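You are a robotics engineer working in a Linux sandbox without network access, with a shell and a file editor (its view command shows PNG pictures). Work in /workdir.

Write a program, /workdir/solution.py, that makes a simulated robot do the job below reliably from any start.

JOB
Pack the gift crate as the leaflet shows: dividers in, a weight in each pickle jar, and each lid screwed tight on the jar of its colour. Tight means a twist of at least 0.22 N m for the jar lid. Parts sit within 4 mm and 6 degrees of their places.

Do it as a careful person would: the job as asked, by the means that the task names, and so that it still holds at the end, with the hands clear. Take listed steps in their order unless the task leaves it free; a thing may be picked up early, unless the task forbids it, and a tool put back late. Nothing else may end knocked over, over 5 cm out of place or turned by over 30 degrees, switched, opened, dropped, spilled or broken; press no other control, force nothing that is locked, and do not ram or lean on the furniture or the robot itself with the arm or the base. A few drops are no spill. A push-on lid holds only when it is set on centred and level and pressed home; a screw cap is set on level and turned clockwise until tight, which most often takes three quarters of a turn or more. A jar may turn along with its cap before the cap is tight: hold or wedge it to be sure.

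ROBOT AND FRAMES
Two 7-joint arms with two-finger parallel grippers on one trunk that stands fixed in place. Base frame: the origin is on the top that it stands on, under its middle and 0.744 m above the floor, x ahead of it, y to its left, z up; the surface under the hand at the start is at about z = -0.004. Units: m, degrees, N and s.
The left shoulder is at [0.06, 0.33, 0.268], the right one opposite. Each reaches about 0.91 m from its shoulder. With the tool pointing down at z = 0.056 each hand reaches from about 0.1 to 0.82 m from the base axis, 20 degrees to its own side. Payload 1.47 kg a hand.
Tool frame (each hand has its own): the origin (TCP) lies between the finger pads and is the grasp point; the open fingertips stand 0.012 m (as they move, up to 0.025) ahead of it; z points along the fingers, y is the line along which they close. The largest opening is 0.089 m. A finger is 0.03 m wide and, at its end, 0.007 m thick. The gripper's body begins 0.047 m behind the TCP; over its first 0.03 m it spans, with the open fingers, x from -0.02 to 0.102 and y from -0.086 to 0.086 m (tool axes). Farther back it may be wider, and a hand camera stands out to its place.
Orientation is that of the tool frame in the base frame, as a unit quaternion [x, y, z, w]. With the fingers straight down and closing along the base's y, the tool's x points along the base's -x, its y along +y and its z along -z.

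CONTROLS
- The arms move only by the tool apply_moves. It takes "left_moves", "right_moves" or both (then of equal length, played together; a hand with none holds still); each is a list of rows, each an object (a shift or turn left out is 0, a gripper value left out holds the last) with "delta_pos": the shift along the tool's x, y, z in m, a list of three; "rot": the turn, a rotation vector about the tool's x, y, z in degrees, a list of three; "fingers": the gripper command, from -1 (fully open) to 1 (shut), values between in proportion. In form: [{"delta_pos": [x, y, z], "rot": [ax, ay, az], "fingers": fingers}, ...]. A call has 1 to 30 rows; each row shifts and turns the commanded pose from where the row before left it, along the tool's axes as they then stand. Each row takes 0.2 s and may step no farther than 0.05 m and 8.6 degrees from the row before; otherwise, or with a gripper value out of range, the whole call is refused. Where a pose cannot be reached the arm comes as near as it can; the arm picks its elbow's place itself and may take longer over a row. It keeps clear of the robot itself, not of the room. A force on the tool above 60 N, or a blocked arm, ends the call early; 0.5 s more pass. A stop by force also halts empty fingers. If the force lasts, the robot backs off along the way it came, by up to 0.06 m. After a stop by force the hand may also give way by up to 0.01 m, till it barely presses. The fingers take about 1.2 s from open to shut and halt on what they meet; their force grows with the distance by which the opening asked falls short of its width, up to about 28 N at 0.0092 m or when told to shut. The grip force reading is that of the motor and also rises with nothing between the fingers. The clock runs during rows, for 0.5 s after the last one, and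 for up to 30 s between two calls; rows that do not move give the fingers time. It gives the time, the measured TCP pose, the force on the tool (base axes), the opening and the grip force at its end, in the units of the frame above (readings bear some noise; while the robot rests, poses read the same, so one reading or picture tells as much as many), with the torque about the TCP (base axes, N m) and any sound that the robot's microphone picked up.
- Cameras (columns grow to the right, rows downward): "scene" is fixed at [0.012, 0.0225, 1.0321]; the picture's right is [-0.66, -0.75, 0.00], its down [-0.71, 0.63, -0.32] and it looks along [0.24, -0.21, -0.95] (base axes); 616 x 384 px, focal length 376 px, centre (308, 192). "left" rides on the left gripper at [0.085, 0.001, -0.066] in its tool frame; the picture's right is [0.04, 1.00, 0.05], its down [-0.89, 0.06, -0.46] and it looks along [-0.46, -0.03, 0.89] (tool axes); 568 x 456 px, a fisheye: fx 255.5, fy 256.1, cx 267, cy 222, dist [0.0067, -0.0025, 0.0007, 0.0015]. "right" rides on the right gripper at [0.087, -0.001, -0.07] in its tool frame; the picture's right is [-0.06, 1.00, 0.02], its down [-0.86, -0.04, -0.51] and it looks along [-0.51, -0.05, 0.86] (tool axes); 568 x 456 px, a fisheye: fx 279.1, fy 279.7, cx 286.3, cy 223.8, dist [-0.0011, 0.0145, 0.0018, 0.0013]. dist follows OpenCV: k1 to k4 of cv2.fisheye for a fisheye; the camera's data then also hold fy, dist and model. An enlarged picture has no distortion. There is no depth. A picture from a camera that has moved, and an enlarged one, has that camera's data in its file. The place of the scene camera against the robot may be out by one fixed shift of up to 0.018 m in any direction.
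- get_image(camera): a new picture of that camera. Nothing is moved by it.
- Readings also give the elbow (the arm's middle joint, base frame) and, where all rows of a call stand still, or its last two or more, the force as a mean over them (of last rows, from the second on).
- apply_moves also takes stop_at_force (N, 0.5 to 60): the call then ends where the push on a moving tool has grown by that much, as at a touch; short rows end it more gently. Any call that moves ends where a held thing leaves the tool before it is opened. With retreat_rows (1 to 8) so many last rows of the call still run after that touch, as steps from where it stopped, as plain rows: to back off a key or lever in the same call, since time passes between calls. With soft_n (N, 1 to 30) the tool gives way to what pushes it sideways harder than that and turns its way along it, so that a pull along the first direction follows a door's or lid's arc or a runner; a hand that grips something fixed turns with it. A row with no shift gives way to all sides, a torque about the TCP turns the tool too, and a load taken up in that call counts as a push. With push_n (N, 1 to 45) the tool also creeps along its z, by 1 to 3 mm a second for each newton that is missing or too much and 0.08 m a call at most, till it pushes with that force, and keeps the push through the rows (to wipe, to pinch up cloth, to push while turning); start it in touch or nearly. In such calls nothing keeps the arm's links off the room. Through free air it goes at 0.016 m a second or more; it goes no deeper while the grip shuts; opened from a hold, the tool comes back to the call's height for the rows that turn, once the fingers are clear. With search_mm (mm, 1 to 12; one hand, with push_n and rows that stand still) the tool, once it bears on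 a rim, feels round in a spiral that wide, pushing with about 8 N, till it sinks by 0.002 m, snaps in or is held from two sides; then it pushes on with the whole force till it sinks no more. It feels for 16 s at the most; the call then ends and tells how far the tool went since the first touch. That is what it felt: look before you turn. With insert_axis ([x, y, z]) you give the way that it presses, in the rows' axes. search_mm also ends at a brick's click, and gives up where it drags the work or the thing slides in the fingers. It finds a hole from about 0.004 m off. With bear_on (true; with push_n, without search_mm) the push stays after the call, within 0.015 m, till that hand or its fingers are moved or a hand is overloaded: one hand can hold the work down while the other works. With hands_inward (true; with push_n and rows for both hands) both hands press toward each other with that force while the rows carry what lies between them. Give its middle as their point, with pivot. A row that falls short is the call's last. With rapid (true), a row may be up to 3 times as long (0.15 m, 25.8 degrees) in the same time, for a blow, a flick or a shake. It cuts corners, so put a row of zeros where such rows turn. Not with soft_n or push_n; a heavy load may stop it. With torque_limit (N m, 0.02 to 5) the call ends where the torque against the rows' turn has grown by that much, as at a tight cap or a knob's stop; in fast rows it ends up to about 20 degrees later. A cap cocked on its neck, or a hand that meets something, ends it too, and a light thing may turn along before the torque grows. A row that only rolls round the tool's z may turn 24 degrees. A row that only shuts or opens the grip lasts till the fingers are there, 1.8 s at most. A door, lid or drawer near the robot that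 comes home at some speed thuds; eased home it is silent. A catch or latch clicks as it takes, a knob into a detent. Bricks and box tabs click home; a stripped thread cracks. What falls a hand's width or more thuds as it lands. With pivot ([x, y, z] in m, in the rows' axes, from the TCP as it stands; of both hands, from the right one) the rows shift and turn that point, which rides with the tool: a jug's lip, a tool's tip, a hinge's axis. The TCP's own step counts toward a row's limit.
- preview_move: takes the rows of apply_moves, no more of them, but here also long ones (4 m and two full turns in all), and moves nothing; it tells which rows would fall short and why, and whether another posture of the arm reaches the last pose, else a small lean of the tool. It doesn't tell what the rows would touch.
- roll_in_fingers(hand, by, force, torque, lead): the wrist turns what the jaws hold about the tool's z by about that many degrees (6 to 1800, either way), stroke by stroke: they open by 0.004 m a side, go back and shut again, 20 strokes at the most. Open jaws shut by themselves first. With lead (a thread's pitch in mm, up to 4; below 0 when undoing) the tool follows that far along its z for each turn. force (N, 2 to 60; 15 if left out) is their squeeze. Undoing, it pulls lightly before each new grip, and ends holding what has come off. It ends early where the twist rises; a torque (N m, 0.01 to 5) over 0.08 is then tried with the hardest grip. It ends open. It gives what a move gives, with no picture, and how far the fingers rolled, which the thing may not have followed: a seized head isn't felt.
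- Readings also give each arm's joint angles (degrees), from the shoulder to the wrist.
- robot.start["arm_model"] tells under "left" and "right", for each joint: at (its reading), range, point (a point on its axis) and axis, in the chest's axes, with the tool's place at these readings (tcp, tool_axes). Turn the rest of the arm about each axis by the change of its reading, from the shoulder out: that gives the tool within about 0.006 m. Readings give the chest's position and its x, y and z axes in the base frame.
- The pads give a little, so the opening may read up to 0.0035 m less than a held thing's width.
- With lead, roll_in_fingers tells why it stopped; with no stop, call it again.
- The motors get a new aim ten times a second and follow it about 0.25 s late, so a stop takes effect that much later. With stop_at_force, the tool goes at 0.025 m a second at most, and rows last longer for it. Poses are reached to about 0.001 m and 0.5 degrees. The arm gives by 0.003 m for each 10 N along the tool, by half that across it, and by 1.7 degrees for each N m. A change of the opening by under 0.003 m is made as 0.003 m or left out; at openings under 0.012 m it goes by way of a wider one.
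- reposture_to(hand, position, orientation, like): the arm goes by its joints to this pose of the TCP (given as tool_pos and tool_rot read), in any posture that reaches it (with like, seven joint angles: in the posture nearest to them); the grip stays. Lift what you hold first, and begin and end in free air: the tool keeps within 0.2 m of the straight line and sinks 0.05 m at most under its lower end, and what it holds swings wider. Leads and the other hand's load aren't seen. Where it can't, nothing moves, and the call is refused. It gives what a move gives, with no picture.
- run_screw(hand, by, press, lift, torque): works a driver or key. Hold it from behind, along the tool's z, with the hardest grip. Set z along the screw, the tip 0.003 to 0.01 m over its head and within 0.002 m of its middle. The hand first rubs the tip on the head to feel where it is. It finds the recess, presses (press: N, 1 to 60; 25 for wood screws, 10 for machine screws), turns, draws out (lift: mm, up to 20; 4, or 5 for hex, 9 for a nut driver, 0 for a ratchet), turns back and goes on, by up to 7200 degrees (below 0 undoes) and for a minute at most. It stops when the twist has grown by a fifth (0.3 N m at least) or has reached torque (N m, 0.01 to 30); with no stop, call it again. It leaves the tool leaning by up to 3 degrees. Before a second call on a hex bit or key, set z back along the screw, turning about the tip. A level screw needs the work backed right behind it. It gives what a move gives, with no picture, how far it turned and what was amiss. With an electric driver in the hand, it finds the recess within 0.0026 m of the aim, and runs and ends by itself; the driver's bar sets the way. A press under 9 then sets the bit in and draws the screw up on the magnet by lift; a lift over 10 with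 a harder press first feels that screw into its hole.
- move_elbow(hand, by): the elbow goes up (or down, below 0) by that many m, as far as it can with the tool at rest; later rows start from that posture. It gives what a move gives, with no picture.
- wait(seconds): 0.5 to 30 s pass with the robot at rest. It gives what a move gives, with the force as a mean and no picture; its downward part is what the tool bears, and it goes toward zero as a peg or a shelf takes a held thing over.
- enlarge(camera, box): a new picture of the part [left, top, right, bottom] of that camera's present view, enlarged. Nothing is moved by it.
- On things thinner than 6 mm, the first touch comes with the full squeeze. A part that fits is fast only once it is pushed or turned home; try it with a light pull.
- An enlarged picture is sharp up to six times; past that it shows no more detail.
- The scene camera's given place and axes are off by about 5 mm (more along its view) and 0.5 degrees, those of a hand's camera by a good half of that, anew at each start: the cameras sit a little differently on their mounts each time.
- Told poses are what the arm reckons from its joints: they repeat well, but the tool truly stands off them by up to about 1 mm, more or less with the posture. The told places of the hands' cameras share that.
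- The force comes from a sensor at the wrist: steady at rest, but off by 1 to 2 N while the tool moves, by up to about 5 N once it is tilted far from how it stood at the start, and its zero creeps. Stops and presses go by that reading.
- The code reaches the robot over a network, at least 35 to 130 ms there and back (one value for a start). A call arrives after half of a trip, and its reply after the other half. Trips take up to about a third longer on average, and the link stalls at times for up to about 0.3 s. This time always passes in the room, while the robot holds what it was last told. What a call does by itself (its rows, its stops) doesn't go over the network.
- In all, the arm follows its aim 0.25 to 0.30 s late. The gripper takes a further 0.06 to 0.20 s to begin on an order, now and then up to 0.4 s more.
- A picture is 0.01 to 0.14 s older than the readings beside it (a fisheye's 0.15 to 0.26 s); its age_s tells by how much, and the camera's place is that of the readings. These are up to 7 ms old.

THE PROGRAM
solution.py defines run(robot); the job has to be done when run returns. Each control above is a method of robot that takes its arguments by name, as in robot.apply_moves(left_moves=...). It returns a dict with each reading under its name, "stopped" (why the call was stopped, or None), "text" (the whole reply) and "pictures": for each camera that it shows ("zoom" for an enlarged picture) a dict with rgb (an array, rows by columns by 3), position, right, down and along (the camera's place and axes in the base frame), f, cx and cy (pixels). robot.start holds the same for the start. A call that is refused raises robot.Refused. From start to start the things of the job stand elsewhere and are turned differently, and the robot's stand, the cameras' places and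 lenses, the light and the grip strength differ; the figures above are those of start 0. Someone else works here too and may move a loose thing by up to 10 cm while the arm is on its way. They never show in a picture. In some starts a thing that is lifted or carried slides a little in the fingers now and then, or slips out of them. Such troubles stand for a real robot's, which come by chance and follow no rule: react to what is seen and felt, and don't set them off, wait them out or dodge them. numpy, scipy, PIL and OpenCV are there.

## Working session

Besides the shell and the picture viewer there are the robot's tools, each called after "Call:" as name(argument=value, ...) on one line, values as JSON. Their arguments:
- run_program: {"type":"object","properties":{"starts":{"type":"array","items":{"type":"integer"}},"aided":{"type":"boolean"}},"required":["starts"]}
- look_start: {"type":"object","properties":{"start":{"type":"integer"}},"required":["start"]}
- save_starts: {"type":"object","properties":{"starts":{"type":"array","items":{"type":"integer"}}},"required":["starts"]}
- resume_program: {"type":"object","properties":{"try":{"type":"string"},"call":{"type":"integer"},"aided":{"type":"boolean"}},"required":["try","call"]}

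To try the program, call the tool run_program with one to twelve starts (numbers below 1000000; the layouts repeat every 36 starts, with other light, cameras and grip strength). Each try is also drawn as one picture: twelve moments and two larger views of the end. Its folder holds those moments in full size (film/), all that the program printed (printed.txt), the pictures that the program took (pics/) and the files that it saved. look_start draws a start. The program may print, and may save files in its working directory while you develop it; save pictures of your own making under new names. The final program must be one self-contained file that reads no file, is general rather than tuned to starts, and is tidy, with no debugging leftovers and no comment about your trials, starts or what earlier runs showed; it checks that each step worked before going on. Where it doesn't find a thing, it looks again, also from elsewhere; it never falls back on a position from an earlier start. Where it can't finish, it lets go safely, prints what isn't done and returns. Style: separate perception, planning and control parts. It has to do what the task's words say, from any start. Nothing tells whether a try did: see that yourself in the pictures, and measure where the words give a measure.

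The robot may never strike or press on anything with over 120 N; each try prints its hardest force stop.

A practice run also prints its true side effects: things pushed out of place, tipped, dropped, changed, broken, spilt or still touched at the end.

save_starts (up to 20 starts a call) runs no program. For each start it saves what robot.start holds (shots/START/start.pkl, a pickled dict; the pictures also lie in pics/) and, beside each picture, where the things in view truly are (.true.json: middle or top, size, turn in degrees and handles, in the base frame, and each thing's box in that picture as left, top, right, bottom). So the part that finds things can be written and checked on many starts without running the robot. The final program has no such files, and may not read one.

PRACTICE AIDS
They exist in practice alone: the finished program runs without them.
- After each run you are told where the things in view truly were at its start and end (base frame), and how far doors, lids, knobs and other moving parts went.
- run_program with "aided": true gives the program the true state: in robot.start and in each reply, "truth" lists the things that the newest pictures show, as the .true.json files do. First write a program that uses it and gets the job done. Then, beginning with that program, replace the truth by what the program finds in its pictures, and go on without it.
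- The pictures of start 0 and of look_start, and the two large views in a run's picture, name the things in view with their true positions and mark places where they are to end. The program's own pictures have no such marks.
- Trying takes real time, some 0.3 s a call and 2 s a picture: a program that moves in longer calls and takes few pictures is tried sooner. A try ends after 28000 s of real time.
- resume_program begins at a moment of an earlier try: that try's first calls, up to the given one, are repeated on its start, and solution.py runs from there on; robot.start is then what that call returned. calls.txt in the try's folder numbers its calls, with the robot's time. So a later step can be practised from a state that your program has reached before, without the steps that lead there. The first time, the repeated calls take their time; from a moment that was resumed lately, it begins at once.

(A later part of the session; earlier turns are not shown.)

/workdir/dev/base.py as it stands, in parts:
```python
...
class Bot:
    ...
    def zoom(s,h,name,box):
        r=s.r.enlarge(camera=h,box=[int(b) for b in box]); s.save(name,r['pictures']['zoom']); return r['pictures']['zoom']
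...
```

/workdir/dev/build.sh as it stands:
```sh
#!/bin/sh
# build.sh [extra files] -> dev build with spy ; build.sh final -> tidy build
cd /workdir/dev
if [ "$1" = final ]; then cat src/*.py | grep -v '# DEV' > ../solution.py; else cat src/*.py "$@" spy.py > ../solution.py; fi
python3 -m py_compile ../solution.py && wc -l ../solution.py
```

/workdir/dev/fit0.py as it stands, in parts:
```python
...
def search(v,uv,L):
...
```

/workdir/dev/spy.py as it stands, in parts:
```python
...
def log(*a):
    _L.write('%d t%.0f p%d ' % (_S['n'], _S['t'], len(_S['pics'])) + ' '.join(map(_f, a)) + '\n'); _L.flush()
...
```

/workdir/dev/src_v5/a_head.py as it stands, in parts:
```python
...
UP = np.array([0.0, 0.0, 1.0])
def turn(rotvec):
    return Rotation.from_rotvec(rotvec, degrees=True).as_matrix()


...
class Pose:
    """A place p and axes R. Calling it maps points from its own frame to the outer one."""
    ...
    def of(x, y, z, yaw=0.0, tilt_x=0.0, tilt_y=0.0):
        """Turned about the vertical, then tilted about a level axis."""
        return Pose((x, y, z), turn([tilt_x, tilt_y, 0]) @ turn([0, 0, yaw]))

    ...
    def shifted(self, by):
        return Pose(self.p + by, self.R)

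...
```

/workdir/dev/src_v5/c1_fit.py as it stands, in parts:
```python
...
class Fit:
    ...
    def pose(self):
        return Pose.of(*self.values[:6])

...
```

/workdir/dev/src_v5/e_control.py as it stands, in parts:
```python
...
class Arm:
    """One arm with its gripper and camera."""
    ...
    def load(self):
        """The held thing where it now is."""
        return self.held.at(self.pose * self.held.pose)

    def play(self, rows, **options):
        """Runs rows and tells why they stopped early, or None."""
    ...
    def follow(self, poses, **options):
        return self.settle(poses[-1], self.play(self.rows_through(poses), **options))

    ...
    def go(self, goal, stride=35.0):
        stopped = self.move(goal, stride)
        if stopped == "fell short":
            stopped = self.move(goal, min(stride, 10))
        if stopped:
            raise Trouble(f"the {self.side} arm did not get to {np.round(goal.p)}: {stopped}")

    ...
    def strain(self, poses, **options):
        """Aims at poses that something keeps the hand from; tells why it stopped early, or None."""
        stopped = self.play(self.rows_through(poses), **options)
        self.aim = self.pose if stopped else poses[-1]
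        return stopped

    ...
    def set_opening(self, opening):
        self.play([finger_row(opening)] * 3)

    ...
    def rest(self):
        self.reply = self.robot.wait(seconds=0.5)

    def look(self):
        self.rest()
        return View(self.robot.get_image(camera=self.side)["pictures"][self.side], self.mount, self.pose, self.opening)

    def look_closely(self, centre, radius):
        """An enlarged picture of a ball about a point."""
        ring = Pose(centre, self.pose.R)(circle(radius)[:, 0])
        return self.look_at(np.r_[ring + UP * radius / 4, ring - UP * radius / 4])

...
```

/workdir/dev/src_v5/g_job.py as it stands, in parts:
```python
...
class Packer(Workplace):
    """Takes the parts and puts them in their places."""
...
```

```bash
cd /workdir && awk '$1>=978 && $1<=1024' runs/029_start180/log.txt | grep "  > " | cut -c1-200 ; echo; awk '$1>=60 && $1<=80' runs/029_start212/log.txt | cut -c1-220
```

```text
978 t1674 p197   > l apply 9 {'torque_limit': 0.25} [313.7 -108.1 112.4] F [0.40 -0.90 5.70] M [0.10 0.04 0.03] w 48.70 E [131, 225, 537]  
979 t1678 p197   > l apply 11  [313.9 -108.4 113.6] F [-0.20 -0.20 0.10] M [0.03 -0.04 -0.01] w 48.30 E [129, 222, 537]  
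980 t1679 p197   > l apply 9 {'torque_limit': 0.25} [313.7 -108.3 113.6] F [-0.50 0.50 0.60] M [0.01 -0.02 -0.02] w 48.30 E [129, 223, 537] stopped in row 3 (left hand): the torque grew by the amount 
981 t1682 p197   > l apply 6  [313.6 -108.5 112.5] F [-0.40 0.00 0.50] M [0.00 -0.07 0.00] w 48.30 E [129, 223, 537]  
982 t1683 p197   > l apply 3  [313.6 -108.5 112.5] F [-1.10 -0.30 7.70] M [0.14 0.11 0.02] w 48.30 E [129, 223, 537]  
983 t1685 p197   > l apply 3  [313.7 -108.6 112.4] F [-0.40 0.80 9.20] M [0.14 0.13 0.02] w 48.30 E [130, 223, 537]  
984 t1686 p197   > l apply 3  [313.7 -108.6 112.4] F [-1.30 0.00 8.90] M [0.06 0.13 0.02] w 48.30 E [130, 224, 537]  
985 t1687 p197   > l apply 3  [313.6 -108.7 112.4] F [-0.20 0.40 8.90] M [0.02 0.12 0.01] w 48.30 E [130, 224, 537]  
986 t1691 p197   > l apply 7  [314.0 -107.6 113.5] F [-0.10 -0.10 0.20] M [0.03 -0.03 0.00] w 48.70 E [129, 224, 537]  
987 t1693 p197   > l apply 9 {'torque_limit': 0.25} [313.8 -108.5 113.3] F [-1.00 -0.30 6.90] M [0.01 -0.08 0.02] w 48.70 E [133, 226, 537]  
988 t1698 p197   > l apply 11  [314.2 -107.7 112.5] F [-0.40 -0.10 0.20] M [0.02 -0.08 -0.01] w 48.70 E [130, 224, 537]  
989 t1700 p197   > l apply 9 {'torque_limit': 0.25} [314.2 -108.2 112.2] F [0.80 -0.30 5.30] M [0.01 -0.01 0.16] w 48.70 E [134, 226, 537]  
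990 t1704 p197   > l apply 11  [314.1 -108.1 113.4] F [0.10 0.00 0.20] M [0.01 -0.03 0.00] w 48.70 E [131, 225, 537]  
991 t1705 p197   > l apply 3  [314.4 -108.0 113.4] F [0.30 1.60 9.00] M [0.03 0.03 0.16] w 48.70 E [132, 225, 537]  
992 t1706 p197   > l apply 3  [314.4 -107.9 113.3] F [-0.60 1.70 14.1] M [0.11 0.09 0.19] w 48.70 E [132, 226, 537]  
993 t1708 p197   > l apply 3  [314.4 -107.8 113.3] F [0.00 0.80 14.9] M [0.07 0.10 0.21] w 48.70 E [132, 226, 538]  
994 t1709 p197   > l apply 3  [314.4 -107.8 113.3] F [0.20 0.50 14.9] M [0.12 0.10 0.23] w 48.70 E [132, 227, 538]  
995 t1710 p197   > l apply 3  [314.3 -107.8 113.3] F [1.10 1.20 14.7] M [0.09 0.04 0.24] w 48.70 E [132, 227, 538]  
996 t1711 p197   > l apply 3  [314.3 -107.9 113.3] F [0.80 -0.30 15.9] M [0.10 0.14 0.24] w 48.70 E [133, 227, 538]  
997 t1713 p197   > l apply 3  [314.4 -107.9 113.2] F [-0.30 1.40 16.7] M [0.11 0.13 0.27] w 48.70 E [133, 227, 538]  
998 t1714 p197   > l apply 3  [314.4 -107.9 113.2] F [0.20 -0.50 15.5] M [-0.02 0.04 0.27] w 48.70 E [133, 227, 538]  
999 t1715 p197   > l apply 3  [314.3 -107.8 113.2] F [0.30 -0.90 15.9] M [0.04 0.32 0.55] w 48.70 E [133, 228, 538]  
1000 t1716 p197   > l apply 1  [314.4 -107.7 113.3] F [-0.10 -0.50 0.80] M [0.02 0.04 0.13] w 48.70 E [134, 228, 538]  
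1001 t1717 p197   > l apply 3  [314.3 -107.7 112.2] F [0.10 -1.00 -2.10] M [0.01 -0.07 0.21] w 52.10 E [134, 227, 538]  
1002 t1720 p197   > l apply 8  [313.9 -107.6 137.2] F [0.20 0.30 -3.00] M [0.00 -0.06 0.02] w 52.10 E [127, 236, 543]  
1003 t1720 p197   > l apply 1  [313.9 -107.3 144.1] F [0.10 -0.30 -2.80] M [0.03 -0.06 0.02] w 52.10 E [125, 238, 544]  
1004 t1722 p197   > l apply 5  [325.5 -44.2 185.8] F [-0.30 -0.30 -0.40] M [0.04 -0.07 0.00] w 52.10 E [92, 285, 561]  
1007 t1724 p198   > l apply 2  [313.2 -108.7 184.5] F [-0.50 -0.10 -0.30] M [0.02 -0.10 -0.01] w 52.10 E [118, 247, 548]  
1010 t1728 p199   > l apply 5  [326.5 -43.7 209.0] F [-0.10 -0.20 0.20] M [0.03 -0.05 0.00] w 52.10 E [88, 290, 562]  
1013 t1730 p200   > l apply 2  [312.9 -108.6 209.0] F [0.10 -0.50 -0.40] M [0.07 0.00 -0.01] w 52.10 E [114, 253, 551]  
1016 t1732 p201   > l apply 2  [314.1 -107.7 144.8] F [-0.30 -0.20 0.00] M [0.03 -0.06 0.00] w 52.10 E [123, 236, 543]  
1017 t1733 p201   > l apply 1  [313.9 -107.7 137.9] F [-0.30 0.00 0.20] M [-0.01 -0.06 -0.01] w 52.10 E [125, 234, 542]  
1018 t1736 p201   > l apply 12 {'stop_at_force': 10} [313.8 -108.3 124.5] F [-0.20 -0.20 -0.10] M [0.02 -0.06 0.00] w 52.10 E [129, 229, 539]  
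1019 t1739 p201   > l apply 10 {'stop_at_force': 10} [314.1 -108.1 113.8] F [-0.30 0.00 0.10] M [-0.01 -0.06 -0.01] w 52.10 E [132, 225, 537]  
1020 t1742 p201   > l apply 7  [313.3 -108.3 113.3] F [0.10 -0.10 0.10] M [0.01 0.00 0.00] w 0.00 E [130, 224, 537]  
1021 t1743 p201   > l apply 1  [313.3 -108.3 113.3] F [0.00 0.00 0.10] M [0.00 -0.01 -0.01] w 0.00 E [130, 224, 537]  
1022 t1745 p201   > l apply 3  [313.3 -108.3 113.3] F [0.00 -0.20 0.00] M [0.03 -0.01 0.00] w 52.10 E [130, 224, 537]  
1023 t1747 p201   > l apply 8  [313.2 -107.6 138.2] F [-0.30 -0.10 -0.30] M [0.00 -0.07 -0.01] w 52.10 E [124, 233, 542]  
1024 t1748 p201   > l apply 1  [313.1 -107.6 145.0] F [-0.50 -0.20 -0.10] M [0.04 -0.10 -0.01] w 52.10 E [122, 236, 543]  

60 t107 p16   > r apply 18  [489.7 138.8 346.7] F [0.60 -0.10 -0.60] M [0.00 0.04 -0.02] w 89.00 E [158, -207, 521]  
62 t108 p17 plan 0.51 {'yellow': (1, 1), 'purple': (1, -1), 'red': (-1, 1), 'green': (-1, -1)}
63 t109 p17   > r apply 2  [476.3 75.0 346.5] F [0.10 -0.30 -0.60] M [0.03 -0.02 0.00] w 89.00 E [123, -258, 550]  
71 t114 p21 order 0.34 [0, 3, 2, 1]
72 t116 p21   > r apply 6  [476.0 75.6 346.4] F [-0.50 -0.50 -0.10] M [0.06 -0.07 0.00] w 89.00 E [187, -227, 516]  
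73 t117 p21   > r apply 24  [483.7 51.9 343.3] F [-0.10 -0.30 -0.10] M [0.05 -0.01 0.00] w 89.00 E [181, -239, 524] stopped in row 4 (right hand): the arm was blocked ['the right wrist leant on something, up to 17 N', 's
73 t117 p21 TROUBLE the right arm did not get to [ 350. -465.  280.]: stopped in row 4 (right hand): the arm was blocked; the commanded pose is now the measured one
74 t118 p21   > l apply 1  [350.4 465.2 279.7] F [-0.10 0.00 0.00] M [0.01 -0.01 0.00] w 89.00 E [-63, 359, 537]  ['the right wrist leant on something, up to 5 N', 'stops so far: 1']
75 t118 p21   > l apply 1  [350.3 465.2 279.7] F [-0.20 0.00 -0.10] M [0.00 -0.01 -0.01] w 89.00 E [-63, 359, 537]  ['stops so far: 1']
76 t119 p21   > r apply 1  [483.7 52.0 343.0] F [0.20 -0.40 0.10] M [0.06 0.03 0.00] w 89.00 E [181, -239, 524]  ['stops so far: 1']
77 t124 p21   > r apply 23  [350.0 -465.0 281.0] F [0.10 -0.20 -0.10] M [0.01 0.04 0.00] w 89.00 E [-54, -330, 543]  ['the right wrist leant on something, up to 10 N', 'stops so far: 1']
78 t128 p21   > r apply 14  [334.1 -104.6 308.9] F [-0.20 0.10 0.00] M [-0.03 -0.03 -0.01] w 89.00 E [-30, -329, 552]  ['stops so far: 1']
80 t129 p22 crate wide 0.71 [370.0 107.5 50.0 -12.0 0.00 0.00] 1.04
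```

View /workdir/runs/029_start212/film.png

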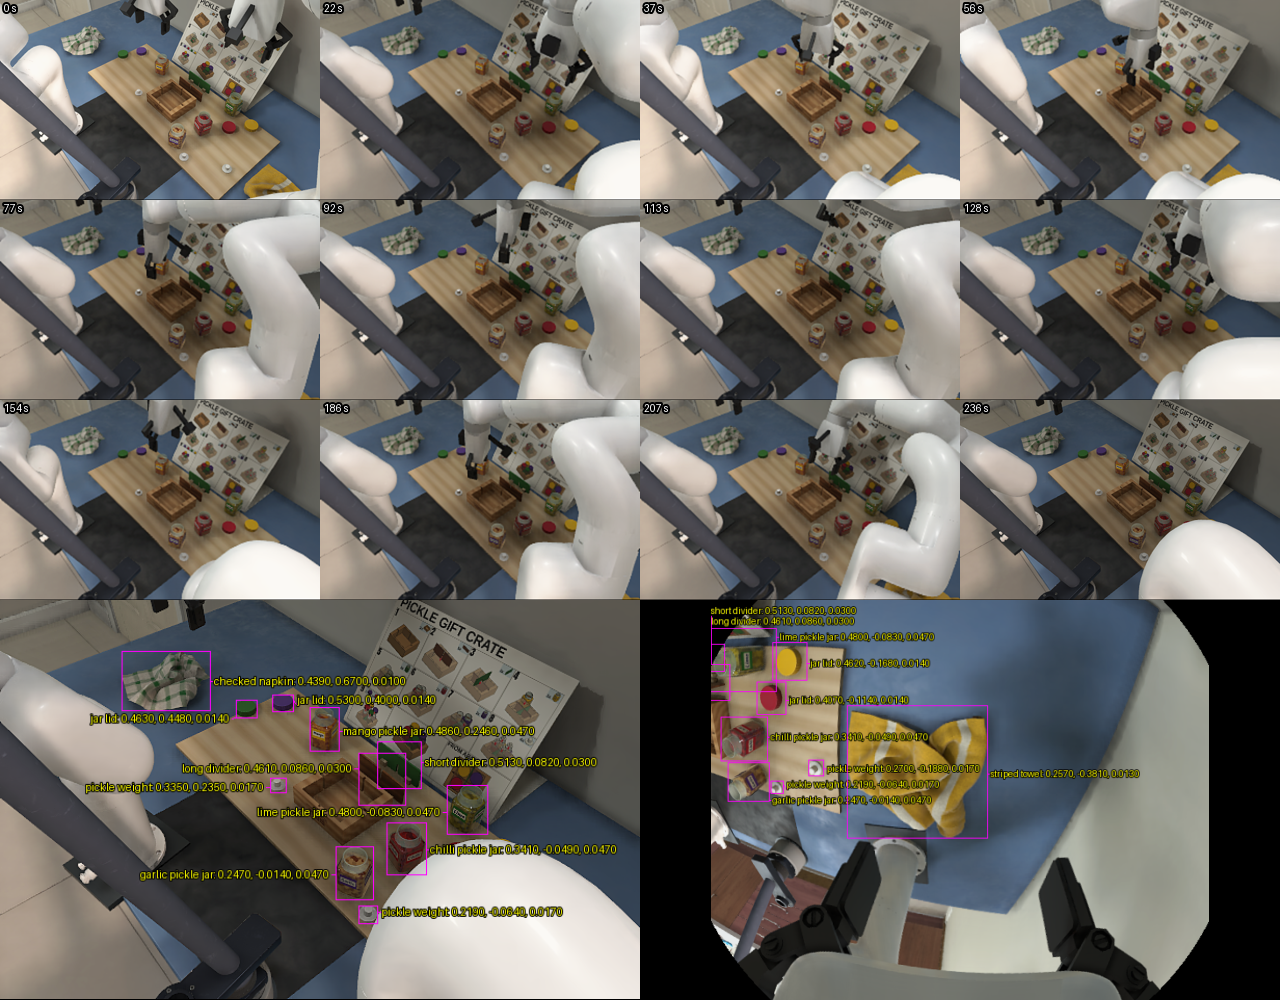

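```bash
cd /workdir; ls runs/029_start212 runs/029_start212/film runs/029_start212/pics | head -80 | tr '\n' ' '; echo; grep -l "leant" runs/*/log.txt | tr '\n' ' '
```

```text
runs/029_start212: calls.txt film film.png log.txt pics printed.txt rec.pkl solution.py  runs/029_start212/film: 00_0s.png 01_22s.png 02_37s.png 03_56s.png 04_77s.png 05_92s.png 06_113s.png 07_128s.png 08_154s.png 09_186s.png 10_207s.png 11_236s.png  runs/029_start212/pics: 000_left.json 000_left.png 000_right.json 000_right.png 000_scene.json 000_scene.png 011_right.json 011_right.png 018_zoom.json 018_zoom.png 022_zoom.json 022_zoom.png 025_zoom.json 025_zoom.png 029_zoom.json 029_zoom.png 033_zoom.json 033_zoom.png 036_zoom.json 036_zoom.png 040_zoom.json 040_zoom.png 043_zoom.json 043_zoom.png 052_zoom.json 052_zoom.png 055_zoom.json 055_zoom.png 059_zoom.json 059_zoom.png 062_zoom.json 062_zoom.png 066_zoom.json 066_zoom.png 069_zoom.json 069_zoom.png 073_zoom.json 073_zoom.png 077_right.json 077_right.png 080_zoom.json 080_zoom.png 082_zoom.json 082_zoom.png 085_zoom.json 085_zoom.png 087_zoom.json 087_zoom.png 098_right.json 098_right.png 104_zoom.json 104_zoom.png 108_zoom.json 108_zoom.png 111_zoom.json 
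runs/023_start176/log.txt runs/029_start212/log.txt 
```

```bash
cd /workdir/dev && cat > p_up.py <<'E'


def run(robot):
    p = Packer(robot)
    arm = p.all_arms[0]
    arm.go(Pose.of(350, 100, 250, 180))
    rows = [{"rot": [0, -8, 0]}] * 10
    base = arm.aim
    poses = [Pose(base.p + np.array([10 * i, 0, 8 * i]), turn([0, -8 * i, 0]) @ base.R) for i in range(1, 11)]
    print(arm.follow(poses))
    arm.look()
    print(arm.follow([arm.aim.shifted((0, 0, -15 * i)) for i in range(1, 8)]))
    arm.look()
E
./build.sh p_up.py
```

```text
1875 ../solution.py
```

Call:
run_program(starts=[212])

```text
start 212: the program ran to its end; ended at 9 s after 7 calls; force stops 0; side effects: none; picture: runs/030_start212/film.png
truly, at the start (base frame, m): long divider middle [0.461, 0.086, 0.03], turned -101.0 degrees; short divider middle [0.513, 0.082, 0.03], turned -100.0 degrees; mango pickle jar middle [0.486, 0.246, 0.047], turned 13.0 degrees; pickle weight middle [0.335, 0.235, 0.017], turned 19.0 degrees; lime pickle jar middle [0.48, -0.083, 0.047], turned 173.0 degrees; pickle weight middle [0.219, -0.064, 0.017], turned -127.0 degrees; chilli pickle jar middle [0.341, -0.049, 0.047], turned -25.0 degrees; pickle weight middle [0.547, 0.282, 0.017], turned -157.0 degrees; garlic pickle jar middle [0.247, -0.014, 0.047], turned -166.0 degrees; pickle weight middle [0.27, -0.188, 0.017], turned 161.0 degrees; jar lid middle [0.462, -0.168, 0.014], turned -66.0 degrees; jar lid middle [0.463, 0.448, 0.014], turned 154.0 degrees; jar lid middle [0.407, -0.114, 0.014], turned -64.0 degrees; jar lid middle [0.53, 0.4, 0.014], turned 101.0 degrees; gift crate middle [0.371, 0.107, 0.029], turned -100.0 degrees; pickle crate board middle [0.38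, 0.106, 0.008], turned -100.0 degrees
truly, at the end (base frame, m): long divider middle [0.461, 0.086, 0.03], turned -101.0 degrees; short divider middle [0.513, 0.082, 0.03], turned -100.0 degrees; mango pickle jar middle [0.486, 0.246, 0.047], turned 13.0 degrees; pickle weight middle [0.335, 0.235, 0.017], turned 19.0 degrees; lime pickle jar middle [0.48, -0.083, 0.047], turned 173.0 degrees; pickle weight middle [0.219, -0.064, 0.017], turned -127.0 degrees; chilli pickle jar middle [0.341, -0.049, 0.047], turned -25.0 degrees; garlic pickle jar middle [0.247, -0.014, 0.047], turned -166.0 degrees; pickle weight middle [0.27, -0.188, 0.017], turned 161.0 degrees; jar lid middle [0.462, -0.168, 0.014], turned -66.0 degrees; jar lid middle [0.407, -0.114, 0.014], turned -64.0 degrees; jar lid middle [0.53, 0.4, 0.014], turned 101.0 degrees; gift crate middle [0.371, 0.107, 0.029], turned -100.0 degrees; pickle crate board middle [0.38, 0.106, 0.008], turned -100.0 degrees; pickle crate leaflet middle [0.637, 0.06, 0.121], turned -100.0 degrees
None
None
```

```bash
cd /workdir/runs/030_start212 && ls pics; python3 -c "
import cv2,glob,numpy as np
f=sorted(glob.glob('pics/00[1-9]_left.png')); cv2.imwrite('/tmp/o.png',np.hstack([cv2.imread(x) for x in f]))"; cat pics/00[1-9]_left.json
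```

```text
000_left.json
000_left.png
000_right.json
000_right.png
000_scene.json
000_scene.png
005_left.json
005_left.png
008_left.json
008_left.png
{"position": [0.368, 0.1043, 0.252], "right": [-0.0407, 0.9953, -0.0888], "down": [-0.2809, 0.0739, 0.9569], "along": [0.9589, 0.0638, 0.2765], "f": 243.2, "cx": 289.1, "cy": 225.3, "fy": 243.7, "dist": [0.0351, 0.0125, 0.0047, 0.0021], "model": "fisheye", "age_s": 0.184}{"position": [0.3683, 0.1046, 0.147], "right": [-0.0388, 0.9952, -0.0898], "down": [-0.2809, 0.0754, 0.9568], "along": [0.9589, 0.0623, 0.2766], "f": 243.2, "cx": 289.1, "cy": 225.3, "fy": 243.7, "dist": [0.0351, 0.0125, 0.0047, 0.0021], "model": "fisheye", "age_s": 0.213}
```

View /tmp/o.png

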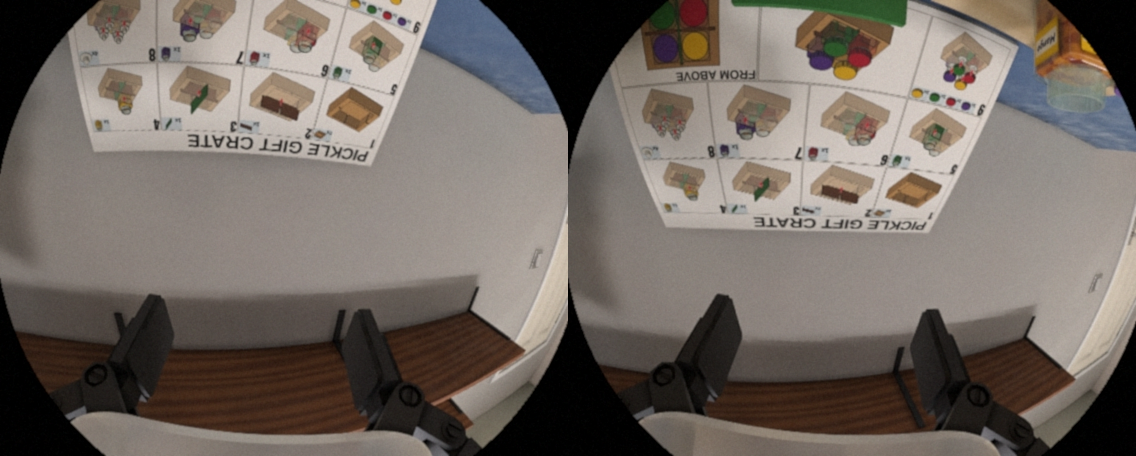

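```bash
cd /workdir/runs/030_start212 && cat > /tmp/tri.py <<'E'
import json,cv2,numpy as np
def ray(f,px):
    j=json.load(open(f)); K=np.array([[j['f'],0,j['cx']],[0,j['fy'],j['cy']],[0,0,1]])
    u=cv2.fisheye.undistortPoints(np.array([[px]],float),K,np.array(j['dist']))[0,0]
    d=u[0]*np.array(j['right'])+u[1]*np.array(j['down'])+np.array(j['along']); return np.array(j['position'])*1e3,d/np.linalg.norm(d)
def tri(rs):
    A=sum(np.eye(3)-np.outer(d,d) for p,d in rs); b=sum((np.eye(3)-np.outer(d,d))@p for p,d in rs); x=np.linalg.solve(A,b)
    return x,max(np.linalg.norm(np.cross(x-p,d)) for p,d in rs)
if __name__=='__main__':
    a=np.radians(-9.86); R=np.array([[np.cos(a),np.sin(a),0],[-np.sin(a),np.cos(a),0],[0,0,1]]); c=np.array([371.4,107.6,5.6])
    for n,p,q in [('front corner',(523,350),(506,379)),('wall corner',(473,312),(459,341)),('bracket foot',(343,310),(331,347)),('bracket2 foot',(477,287),(467,317)),('leaflet top',(372,166),(363,233)),('leaflet top2',(93,151),(98,226))]:
        x,e=tri([ray('pics/005_left.json',p),ray('pics/008_left.json',q)]); print(n,x.round(),round(e,1),'bench',(R@(x-c)).round())
    for n,f,p in [('shelf/wall','005',(250,349)),('shelf/wall','005',(60,335)),('shelf/wall','005',(420,328)),('bracket foot','005',(343,310)),('bracket3 foot','005',(119,313)),('wall corner','005',(473,312))]:
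        o,d=ray(f'pics/{f}_left.json',p); o=R@(o-c); d=R@d
        print(n,[(o+d*(w-o[0])/d[0]).round() for w in (350,380)])
    for n,f,p in [('table/wall','005',(430,52)),('table/wall','008',(500,130))]:
        o,d=ray(f'pics/{f}_left.json',p); o=R@(o-c); d=R@d; print(n,(o+d*(-12-o[2])/d[2]).round())
    for h in ([483.7,51.9,343.3],[507,-24,334.8],[476,75.6,346.4]): print((R@(np.array(h)-c)).round())
E
python3 /tmp/tri.py
```

```text
front corner [653. 770. 628.] 1.3 bench [164. 701. 622.]
wall corner [799. 669. 588.] 1.0 bench [325. 627. 582.]
bracket foot [760. 251. 532.] 3.3 bench [359. 207. 526.]
bracket2 foot [854. 718. 541.] 2.9 bench [371. 684. 535.]
leaflet top [719. 244. 252.] 0.8 bench [319. 194. 246.]
leaflet top2 [ 650. -148.  251.] 0.3 bench [ 318. -204.  245.]
shelf/wall [array([350.,  27., 605.]), array([380.,  29., 635.])]
shelf/wall [array([ 350., -379.,  598.]), array([ 380., -411.,  628.])]
shelf/wall [array([350., 449., 614.]), array([380., 487., 646.])]
bracket foot [array([350., 206., 521.]), array([380., 224., 544.])]
bracket3 foot [array([ 350., -217.,  523.]), array([ 380., -235.,  547.])]
wall corner [array([350., 678., 609.]), array([380., 736., 640.])]
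table/wall [385. 350. -12.]
table/wall [379. 613. -12.]
[120. -36. 338.]
[ 156. -106.  329.]
[109. -14. 341.]
```

```bash
cd /workdir
python3 - <<'E'
import re,glob,numpy as np
rows=[];free=[]
for f in glob.glob('runs/0[12][0-9]_*/log.txt'):
    if f[5:8] not in('019','021','023','029'): continue
    L=open(f).read().split('\n')
    for i,l in enumerate(L):
        if ' tight ' in l and 'TROUBLE' not in l:
            v=[]
            for k in (i-1,i+1,i+2,i+3,i+5):
                m=re.search(r'F \[(.*?)\] M \[(.*?)\] w (\S+)',L[k])
                if m: v+=[float(m.group(1).split()[2]),float(m.group(2).split()[2]),float(m.group(3))]
            if len(v)==15: rows.append((f[5:17],v))
A=np.array([v for _,v in rows]); np.set_printoptions(suppress=True,precision=2,linewidth=200)
print(len(A)); print('cols: tight F M w | eased | opened | lifted | later')
for q in (0,2,10,50,90,98,100): print(q,np.percentile(A,q,axis=0))
d=A[:,9]-A[:,12]; print('lifted-later',np.sort(d)[:8]); print('open',np.sort(A[:,8]-A[:,2])[[0,5,20,-20,-1]])
for n,v in rows:
    if abs(v[7])>0.06 or v[6]<-1.2: print(n,np.array(v))
E
```

```text
157
cols: tight F M w | eased | opened | lifted | later
0 [ 8.6   0.28 44.5  -0.9   0.02 44.5  -2.7  -0.04 47.2  -3.6  -0.04 47.2  -1.7  -0.03 47.2 ]
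2 [10.99  0.33 44.54 -0.78  0.07 44.54 -1.16 -0.03 47.91 -1.19 -0.03 48.   -1.1  -0.03 48.  ]
10 [13.96  0.38 45.2  -0.24  0.1  45.2  -0.7  -0.02 48.5  -0.8  -0.02 48.5  -0.7  -0.02 48.5 ]
50 [17.    0.53 46.8   0.8   0.14 46.7   0.1   0.01 50.3   0.    0.   50.3   0.    0.   50.3 ]
90 [19.74  0.81 48.8   2.4   0.21 48.8   0.8   0.02 52.44  0.8   0.02 52.44  0.9   0.02 52.44]
98 [20.95  0.92 48.8   3.39  0.25 48.8   1.36  0.06 52.8   1.39  0.04 52.8   1.49  0.04 52.8 ]
100 [22.    1.09 49.    4.2   0.37 49.    2.    0.26 52.9   1.8   0.06 52.9   2.    0.06 52.9 ]
lifted-later [-3.3 -2.6 -0.8 -0.6 -0.5 -0.5 -0.5 -0.4]
open [2.6 2.7 2.9 4.  4.4]
019_start22/ [16.9   0.71 47.4   2.2   0.22 47.4  -0.2   0.19 50.3   0.    0.04 50.    0.    0.04 50.  ]
029_start180 [15.9   0.55 48.7   0.8   0.13 48.7  -2.1   0.21 52.1  -3.    0.02 52.1  -0.4   0.   52.1 ]
029_start215 [20.3   0.68 48.8   2.7   0.14 48.8  -1.4   0.   52.2  -0.3  -0.01 52.2  -0.7   0.   52.2 ]
023_start149 [16.8   0.74 45.2   0.    0.2  45.2  -2.7   0.26 48.8  -3.6   0.05 48.4  -0.3   0.01 48.4 ]
```

```bash
cd /workdir/dev && grep -n -B3 -A9 " tight .*74\]" ../runs/023_start149/log.txt | cut -c1-150; cat resume.py b_one.py
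```

```text
"""resume.py RUN [call [body.py]]"""
import sys,pickle,os
S=pickle.load(open(f'/workdir/runs/{sys.argv[1]}/rec.pkl','rb'))['states']
if len(sys.argv)<3: print({k:v[0] for k,v in S.items()}); sys.exit()
n=int(sys.argv[2]); body=open('/workdir/dev/'+sys.argv[3]).read() if len(sys.argv)>3 else 'def body(p): p.work(); p.withdraw()\n'
open('/workdir/dev/_r.py','w').write('\n\n%s\ndef run(robot):\n    _S["n"] = %d\n    body(_load(%r, robot))\n'%(body,n,S[n][1]))
os.system('/workdir/dev/build.sh _r.py')
def body(p):
    p.todo = p.todo[:1]; sv = p.survey
    def quick(widen=0):
        if widen: raise Stuck('not found')
        sv(0)
    Workplace.survey = lambda s, widen=0: quick(widen)
    try: p.work(); log('DONE')
    except (Trouble, Stuck) as e: print('GAVE UP', e)
    p.withdraw()
```

```bash
cd /workdir/dev && grep -n -B5 -A7 "\-2.70\] M" ../runs/023_start149/log.txt | cut -c1-150 | head -30; cat > p_cling.py <<'E'


def run(robot):
    arm = Arm(robot, "left")
    w = arm.opening
    log("turn back first")
    arm.strain([arm.pose])
    arm.set_opening(w + 3.6)
    low = arm.aim
    for yaw in (2, 4, 6):
        arm.strain([low * Pose.of(0, 0, 0, yaw)] * 2)
    log("wider")
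    for extra in (7, 10):
        arm.set_opening(w + extra)
    arm.look_closely(arm.pose.p - UP * 20, 60)
    arm.go(arm.aim.shifted(UP * 15), 5)
E
./build.sh p_cling.py; sed -n '998,1003p' ../runs/029_start180/calls.txt | cut -c1-200
```

```text
332-438 t679 p109   > r apply 12 {'stop_at_force': 5.0} [372.5 -122.0 101.4] F [-0.40 -0.30 -0.20] M [0.04 -0.08 0.01] w 51.20  
333-439 t680 p109   > r apply 2 {'stop_at_force': 5.0} [371.4 -122.8 98.8] F [-0.20 -0.50 -0.10] M [0.09 -0.04 0.01] w 51.20  
334-440 t682 p109   > r apply 3  [371.7 -122.6 98.8] F [-0.90 0.10 0.10] M [0.05 -0.04 0.01] w 38.00  
335-440 t682 p109 shut -1.01 0.85 -9.17
336-442 t683 p110 held [-0.12 -0.21 -9.11 -14.5 -0.02 0.31] 0.97 [371.7 -122.6 98.8 34.8 -0.25 0.04] None
337:443 t685 p110   > r apply 7  [371.5 -122.6 123.5] F [-0.20 0.00 -2.70] M [0.01 -0.04 -0.01] w 38.00  
338:444 t687 p110   > r apply 7  [372.2 -121.8 209.9] F [-0.10 -0.20 -2.70] M [0.03 -0.02 0.00] w 38.00  
339-445 t690 p110   > r apply 10  [260.9 16.7 222.8] F [0.00 -0.30 -2.90] M [0.05 -0.01 0.01] w 38.00  
340-448 t693 p111   > r apply 5  [323.6 37.5 222.5] F [-0.60 -0.30 -2.30] M [0.04 -0.12 0.00] w 38.00  
341-450 t694 p112 crate [352.9 12.8 52.3 4.11] [0.98 0.98] None
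342-452 t695 p113 steady green jar [0.00 0.00 0.00] [323.3 37.4 222.5 19.1 -0.47 0.04] None
343-453 t698 p113   > r apply 12 {'stop_at_force': 5.0} [322.9 37.2 179.6] F [-0.30 0.00 -2.60] M [-0.01 -0.06 0.00] w 38.00  
344:454 t700 p113   > r apply 6 {'stop_at_force': 5.0} [323.3 37.0 159.9] F [-0.40 0.00 -2.70] M [-0.01 -0.07 0.01] w 38.00  
345-455 t703 p113   > r apply 12 {'stop_at_force': 3.5} [322.8 37.3 146.2] F [-0.20 -0.10 -2.60] M [0.01 -0.04 0.01] w 38.00  
346-456 t706 p113   > r apply 11 {'stop_at_force': 3.5} [323.5 37.1 133.0] F [-0.40 0.30 -2.30] M [-0.04 -0.06 0.01] w 38.00  
347-456 t706 p113 in green jar [0.00 0.00 0.00 0.00 0.00 0.00] [0.36 -0.59 -0.49 0.12 -0.24 -0.05]
348-457 t709 p113   > r apply 10 {'stop_at_force': 5.0} [323.1 37.7 115.9] F [-0.30 0.00 -2.80] M [0.01 -0.05 0.01] w 38.00  
349-458 t712 p113   > r apply 12 {'stop_at_force': 4} [322.8 37.8 104.6] F [-0.10 -0.20 -2.60] M [0.03 -0.02 0.01] w 38.00 stopped in row 12 (right ha
350-459 t713 p113   > r apply 2  [323.2 38.5 104.4] F [-2.00 -0.40 3.40] M [-0.09 0.00 -0.01] w 38.00  
351-460 t714 p113   > r apply 2  [323.4 38.6 104.4] F [-1.60 0.00 3.20] M [-0.15 -0.02 -0.03] w 38.00  
--
824-936 t1536 p193   > l apply 11  [325.3 38.5 117.2] F [0.20 -0.10 0.00] M [0.03 0.01 0.02] w 45.20  
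825-937 t1537 p193   > l apply 3  [325.2 38.4 117.2] F [-3.50 -0.30 12.4] M [0.12 0.18 0.26] w 45.20  
826-938 t1538 p193   > l apply 3  [325.0 38.3 117.1] F [-2.60 -1.40 16.8] M [0.03 0.14 0.74] w 45.20  
827-938 t1538 p193 tight 13 [0, 22, 70] [-2.60 -1.40 16.8]
828-939 t1539 p193   > l apply 1  [325.0 38.4 117.3] F [0.10 -0.70 0.00] M [-0.02 0.03 0.20] w 45.20  
829:940 t1540 p193   > l apply 3  [324.7 38.5 116.6] F [0.80 -0.40 -2.70] M [-0.06 0.02 0.26] w 48.80  
830-941 t1542 p193   > l apply 8  [324.4 38.6 140.9] F [0.30 0.20 -3.60] M [0.02 0.05 0.05] w 48.40  
831-942 t1543 p193   > l apply 1  [324.1 39.0 147.2] F [0.30 0.00 -3.90] M [-0.02 0.01 0.06] w 48.40  
832-943 t1545 p193   > l apply 5  [262.9 24.3 188.7] F [0.30 0.10 -0.30] M [0.00 0.02 0.01] w 48.40  
1878 ../solution.py
998 1713.9 s apply_moves
999 1715.2 s apply_moves
1000 1716.0 s apply_moves
1001 1717.3 s apply_moves
1002 1719.5 s apply_moves
1003 1720.4 s apply_moves
```

Call:
resume_program(try="029_start180", call=1001)

```text
start 180: the program ran to its end; ended at 1717 s after 0 calls; force stops 0; side effects: jar garlic lid is still touched; picture: runs/031_start180/film.png
truly, at the start (base frame, m): long divider middle [0.494, -0.155, 0.029], turned 84.0 degrees; short divider middle [0.451, -0.151, 0.029], turned 84.0 degrees; mango pickle jar middle [0.41, 0.003, 0.047], turned 15.0 degrees; pickle weight middle [0.268, 0.096, 0.016], turned 97.0 degrees; lime pickle jar middle [0.274, 0.002, 0.047], turned 99.0 degrees; pickle weight middle [0.263, -0.3, 0.016], turned 93.0 degrees; garlic pickle jar middle [0.347, -0.31, 0.047], turned -118.0 degrees; pickle weight middle [0.371, 0.151, 0.016], turned 99.0 degrees; chilli pickle jar middle [0.195, -0.318, 0.047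], turned 178.0 degrees; pickle weight middle [0.22, -0.455, 0.016], turned -29.0 degrees; jar lid middle [0.275, -0.482, 0.014], turned 68.0 degrees; jar lid middle [0.438, -0.455, 0.014], turned -105.0 degrees; jar lid middle [0.455, 0.21, 0.014], turned 66.0 degrees; jar lid middle [0.358, 0.236, 0.014], turned 155.0 degrees; gift crate middle [0.337, -0.139, 0.029], turned -96.0 degrees; pickle crate board middle [0.347, -0.14, 0.008], turned -96.0 degrees
truly, at the end (base frame, m): long divider middle [0.34, -0.14, 0.035], turned 82.0 degrees; short divider middle [0.339, -0.141, 0.035], turned -8.0 degrees; mango pickle jar middle [0.373, -0.115, 0.053], turned -8.0 degrees; pickle weight middle [0.306, -0.165, 0.081], turned 43.0 degrees; lime pickle jar middle [0.306, -0.165, 0.053], turned 81.0 degrees; pickle weight middle [0.373, -0.116, 0.081], turned 66.0 degrees; garlic pickle jar middle [0.315, -0.108, 0.053], turned -102.0 degrees; pickle weight middle [0.314, -0.107, 0.081], turned 37.0 degrees; chilli pickle jar middle [0.365, -0.172, 0.053], turned 172.0 degrees; pickle weight middle [0.364, -0.173, 0.081], turned 48.0 degrees; jar lid middle [0.373, -0.115, 0.089], turned 169.0 degrees; jar lid middle [0.306, -0.165, 0.089], turned -23.0 degrees; jar lid middle [0.315, -0.108, 0.089], turned -35.0 degrees; jar lid middle [0.358, 0.236, 0.014], turned 155.0 degrees; gift crate middle [0.339, -0.14, 0.028], turned -98.0 degrees; pickle crate board middle [0.347, -0.14, 0.008], turned -96.0 degrees
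 Pose(), Pose())   # the camera's field, in the hand's frame
                      ~~~~~~~~~~~~~~~~~~~~~~~^^^^^^
KeyError: 'left'
```

```bash
cd /workdir/dev && sed -i 's/%(body,n,S\[n\]\[1\]))/%(body,n,S[max(k for k in S if k<=n)][1]))/' resume.py && cat > b_cling.py <<'E'
def body(p):
    arm = p.all_arms[0]; arm.aim = arm.pose.shifted(UP)
    w = 48.7
    arm.rest(); arm.play([{}] * 3)
    arm.look_closely(arm.pose.p - UP * 18, 45)
    low = arm.aim
    for yaw in (1, 2, 4):
        arm.strain([low * Pose.of(0, 0, 0, yaw)] * 2)
    log("wider")
    for extra in (7, 10):
        arm.set_opening(w + extra)
    arm.look_closely(arm.pose.p - UP * 18, 45)
    arm.go(arm.aim.shifted(UP * 15), 5)
E
python3 resume.py 029_start180 1001 b_cling.py
```

```text
1881 ../solution.py
```

Call:
resume_program(try="029_start180", call=1001)

```text
start 180: the program ran to its end; ended at 1730 s after 12 calls; force stops 0; side effects: the hand isn't clear of jar garlic lid; picture: runs/032_start180/film.png
truly, at the start (base frame, m): long divider middle [0.494, -0.155, 0.029], turned 84.0 degrees; short divider middle [0.451, -0.151, 0.029], turned 84.0 degrees; mango pickle jar middle [0.41, 0.003, 0.047], turned 15.0 degrees; pickle weight middle [0.268, 0.096, 0.016], turned 97.0 degrees; lime pickle jar middle [0.274, 0.002, 0.047], turned 99.0 degrees; pickle weight middle [0.263, -0.3, 0.016], turned 93.0 degrees; garlic pickle jar middle [0.347, -0.31, 0.047], turned -118.0 degrees; pickle weight middle [0.371, 0.151, 0.016], turned 99.0 degrees; chilli pickle jar middle [0.195, -0.318, 0.047], turned 178.0 degrees; pickle weight middle [0.22, -0.455, 0.016], turned -29.0 degrees; jar lid middle [0.275, -0.482, 0.014], turned 68.0 degrees; jar lid middle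 [0.438, -0.455, 0.014], turned -105.0 degrees; jar lid middle [0.455, 0.21, 0.014], turned 66.0 degrees; jar lid middle [0.358, 0.236, 0.014], turned 155.0 degrees; gift crate middle [0.337, -0.139, 0.029], turned -96.0 degrees; pickle crate board middle [0.347, -0.14, 0.008], turned -96.0 degrees
truly, at the end (base frame, m): long divider middle [0.34, -0.14, 0.035], turned 82.0 degrees; short divider middle [0.339, -0.141, 0.035], turned -8.0 degrees; mango pickle jar middle [0.373, -0.116, 0.053], turned -8.0 degrees; lime pickle jar middle [0.306, -0.165, 0.053], turned 81.0 degrees; garlic pickle jar middle [0.315, -0.106, 0.053], turned -98.0 degrees; chilli pickle jar middle [0.365, -0.172, 0.053], turned 172.0 degrees; pickle weight middle [0.364, -0.173, 0.081], turned 48.0 degrees; jar lid middle [0.373, -0.116, 0.089], turned 169.0 degrees; jar lid middle [0.306, -0.165, 0.089], turned -23.0 degrees; jar lid middle [0.315, -0.106, 0.089], turned -30.0 degrees; jar lid middle [0.358, 0.236, 0.014], turned 155.0 degrees; gift crate middle [0.339, -0.14, 0.028], turned -98.0 degrees; pickle crate board middle [0.347, -0.14, 0.008], turned -96.0 degrees; pickle crate leaflet middle [0.622, -0.168, 0.129], turned -96.0 degrees; striped towel middle [0.244, -0.666, 0.018], its own corners [[0.245, -0.609, -0.002], [0.135, -0.735, -0.001], [0.343, -0.755, -0.001], [0.216, -0.598, 0.045]], 24% lying open
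```

```bash
cd /workdir/runs/032_start180 && cut -c1-150 log.txt; python3 -c "
import cv2,glob,numpy as np
f=sorted(glob.glob('pics/*zoom.png'),key=lambda s:int(s[5:].split('_')[0]))[-2:]; print(f); cv2.imwrite('/tmp/o.png',np.hstack([cv2.resize(cv2.imread(x),(600,500)) for x in f]))"
```

```text
1003 t1720 p0   > l apply 3  [314.5 -107.7 112.2] F [-0.20 -0.20 -2.50] M [0.01 -0.06 0.20] w 52.10 E [134, 227, 537]  
1006 t1722 p1   > l apply 2  [314.1 -107.8 112.4] F [-0.10 0.10 -2.70] M [-0.01 -0.05 -0.01] w 52.10 E [133, 227, 538]  
1007 t1723 p1   > l apply 2  [314.1 -107.7 112.5] F [-0.40 0.00 -2.50] M [0.01 -0.08 -0.01] w 52.10 E [133, 227, 538]  
1008 t1724 p1   > l apply 2  [314.2 -107.7 112.2] F [-0.30 0.00 -2.70] M [0.00 -0.06 0.00] w 52.10 E [133, 227, 538]  
1008 t1724 p1 wider
1009 t1726 p1   > l apply 3  [314.2 -107.6 112.3] F [-0.50 0.00 -2.80] M [-0.01 -0.08 -0.01] w 56.10 E [133, 227, 538]  
1010 t1727 p1   > l apply 3  [313.2 -108.2 113.0] F [-1.70 0.40 0.00] M [0.01 -0.01 0.00] w 58.40 E [133, 227, 538]  
1013 t1730 p2   > l apply 6  [314.1 -108.2 127.8] F [-0.40 0.10 0.10] M [-0.01 -0.08 -0.01] w 58.40 E [129, 232, 541]  
1013 t1730 p2 END real 20.79 cpu 0.47
['pics/1070_zoom.png', 'pics/1077_zoom.png']
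```

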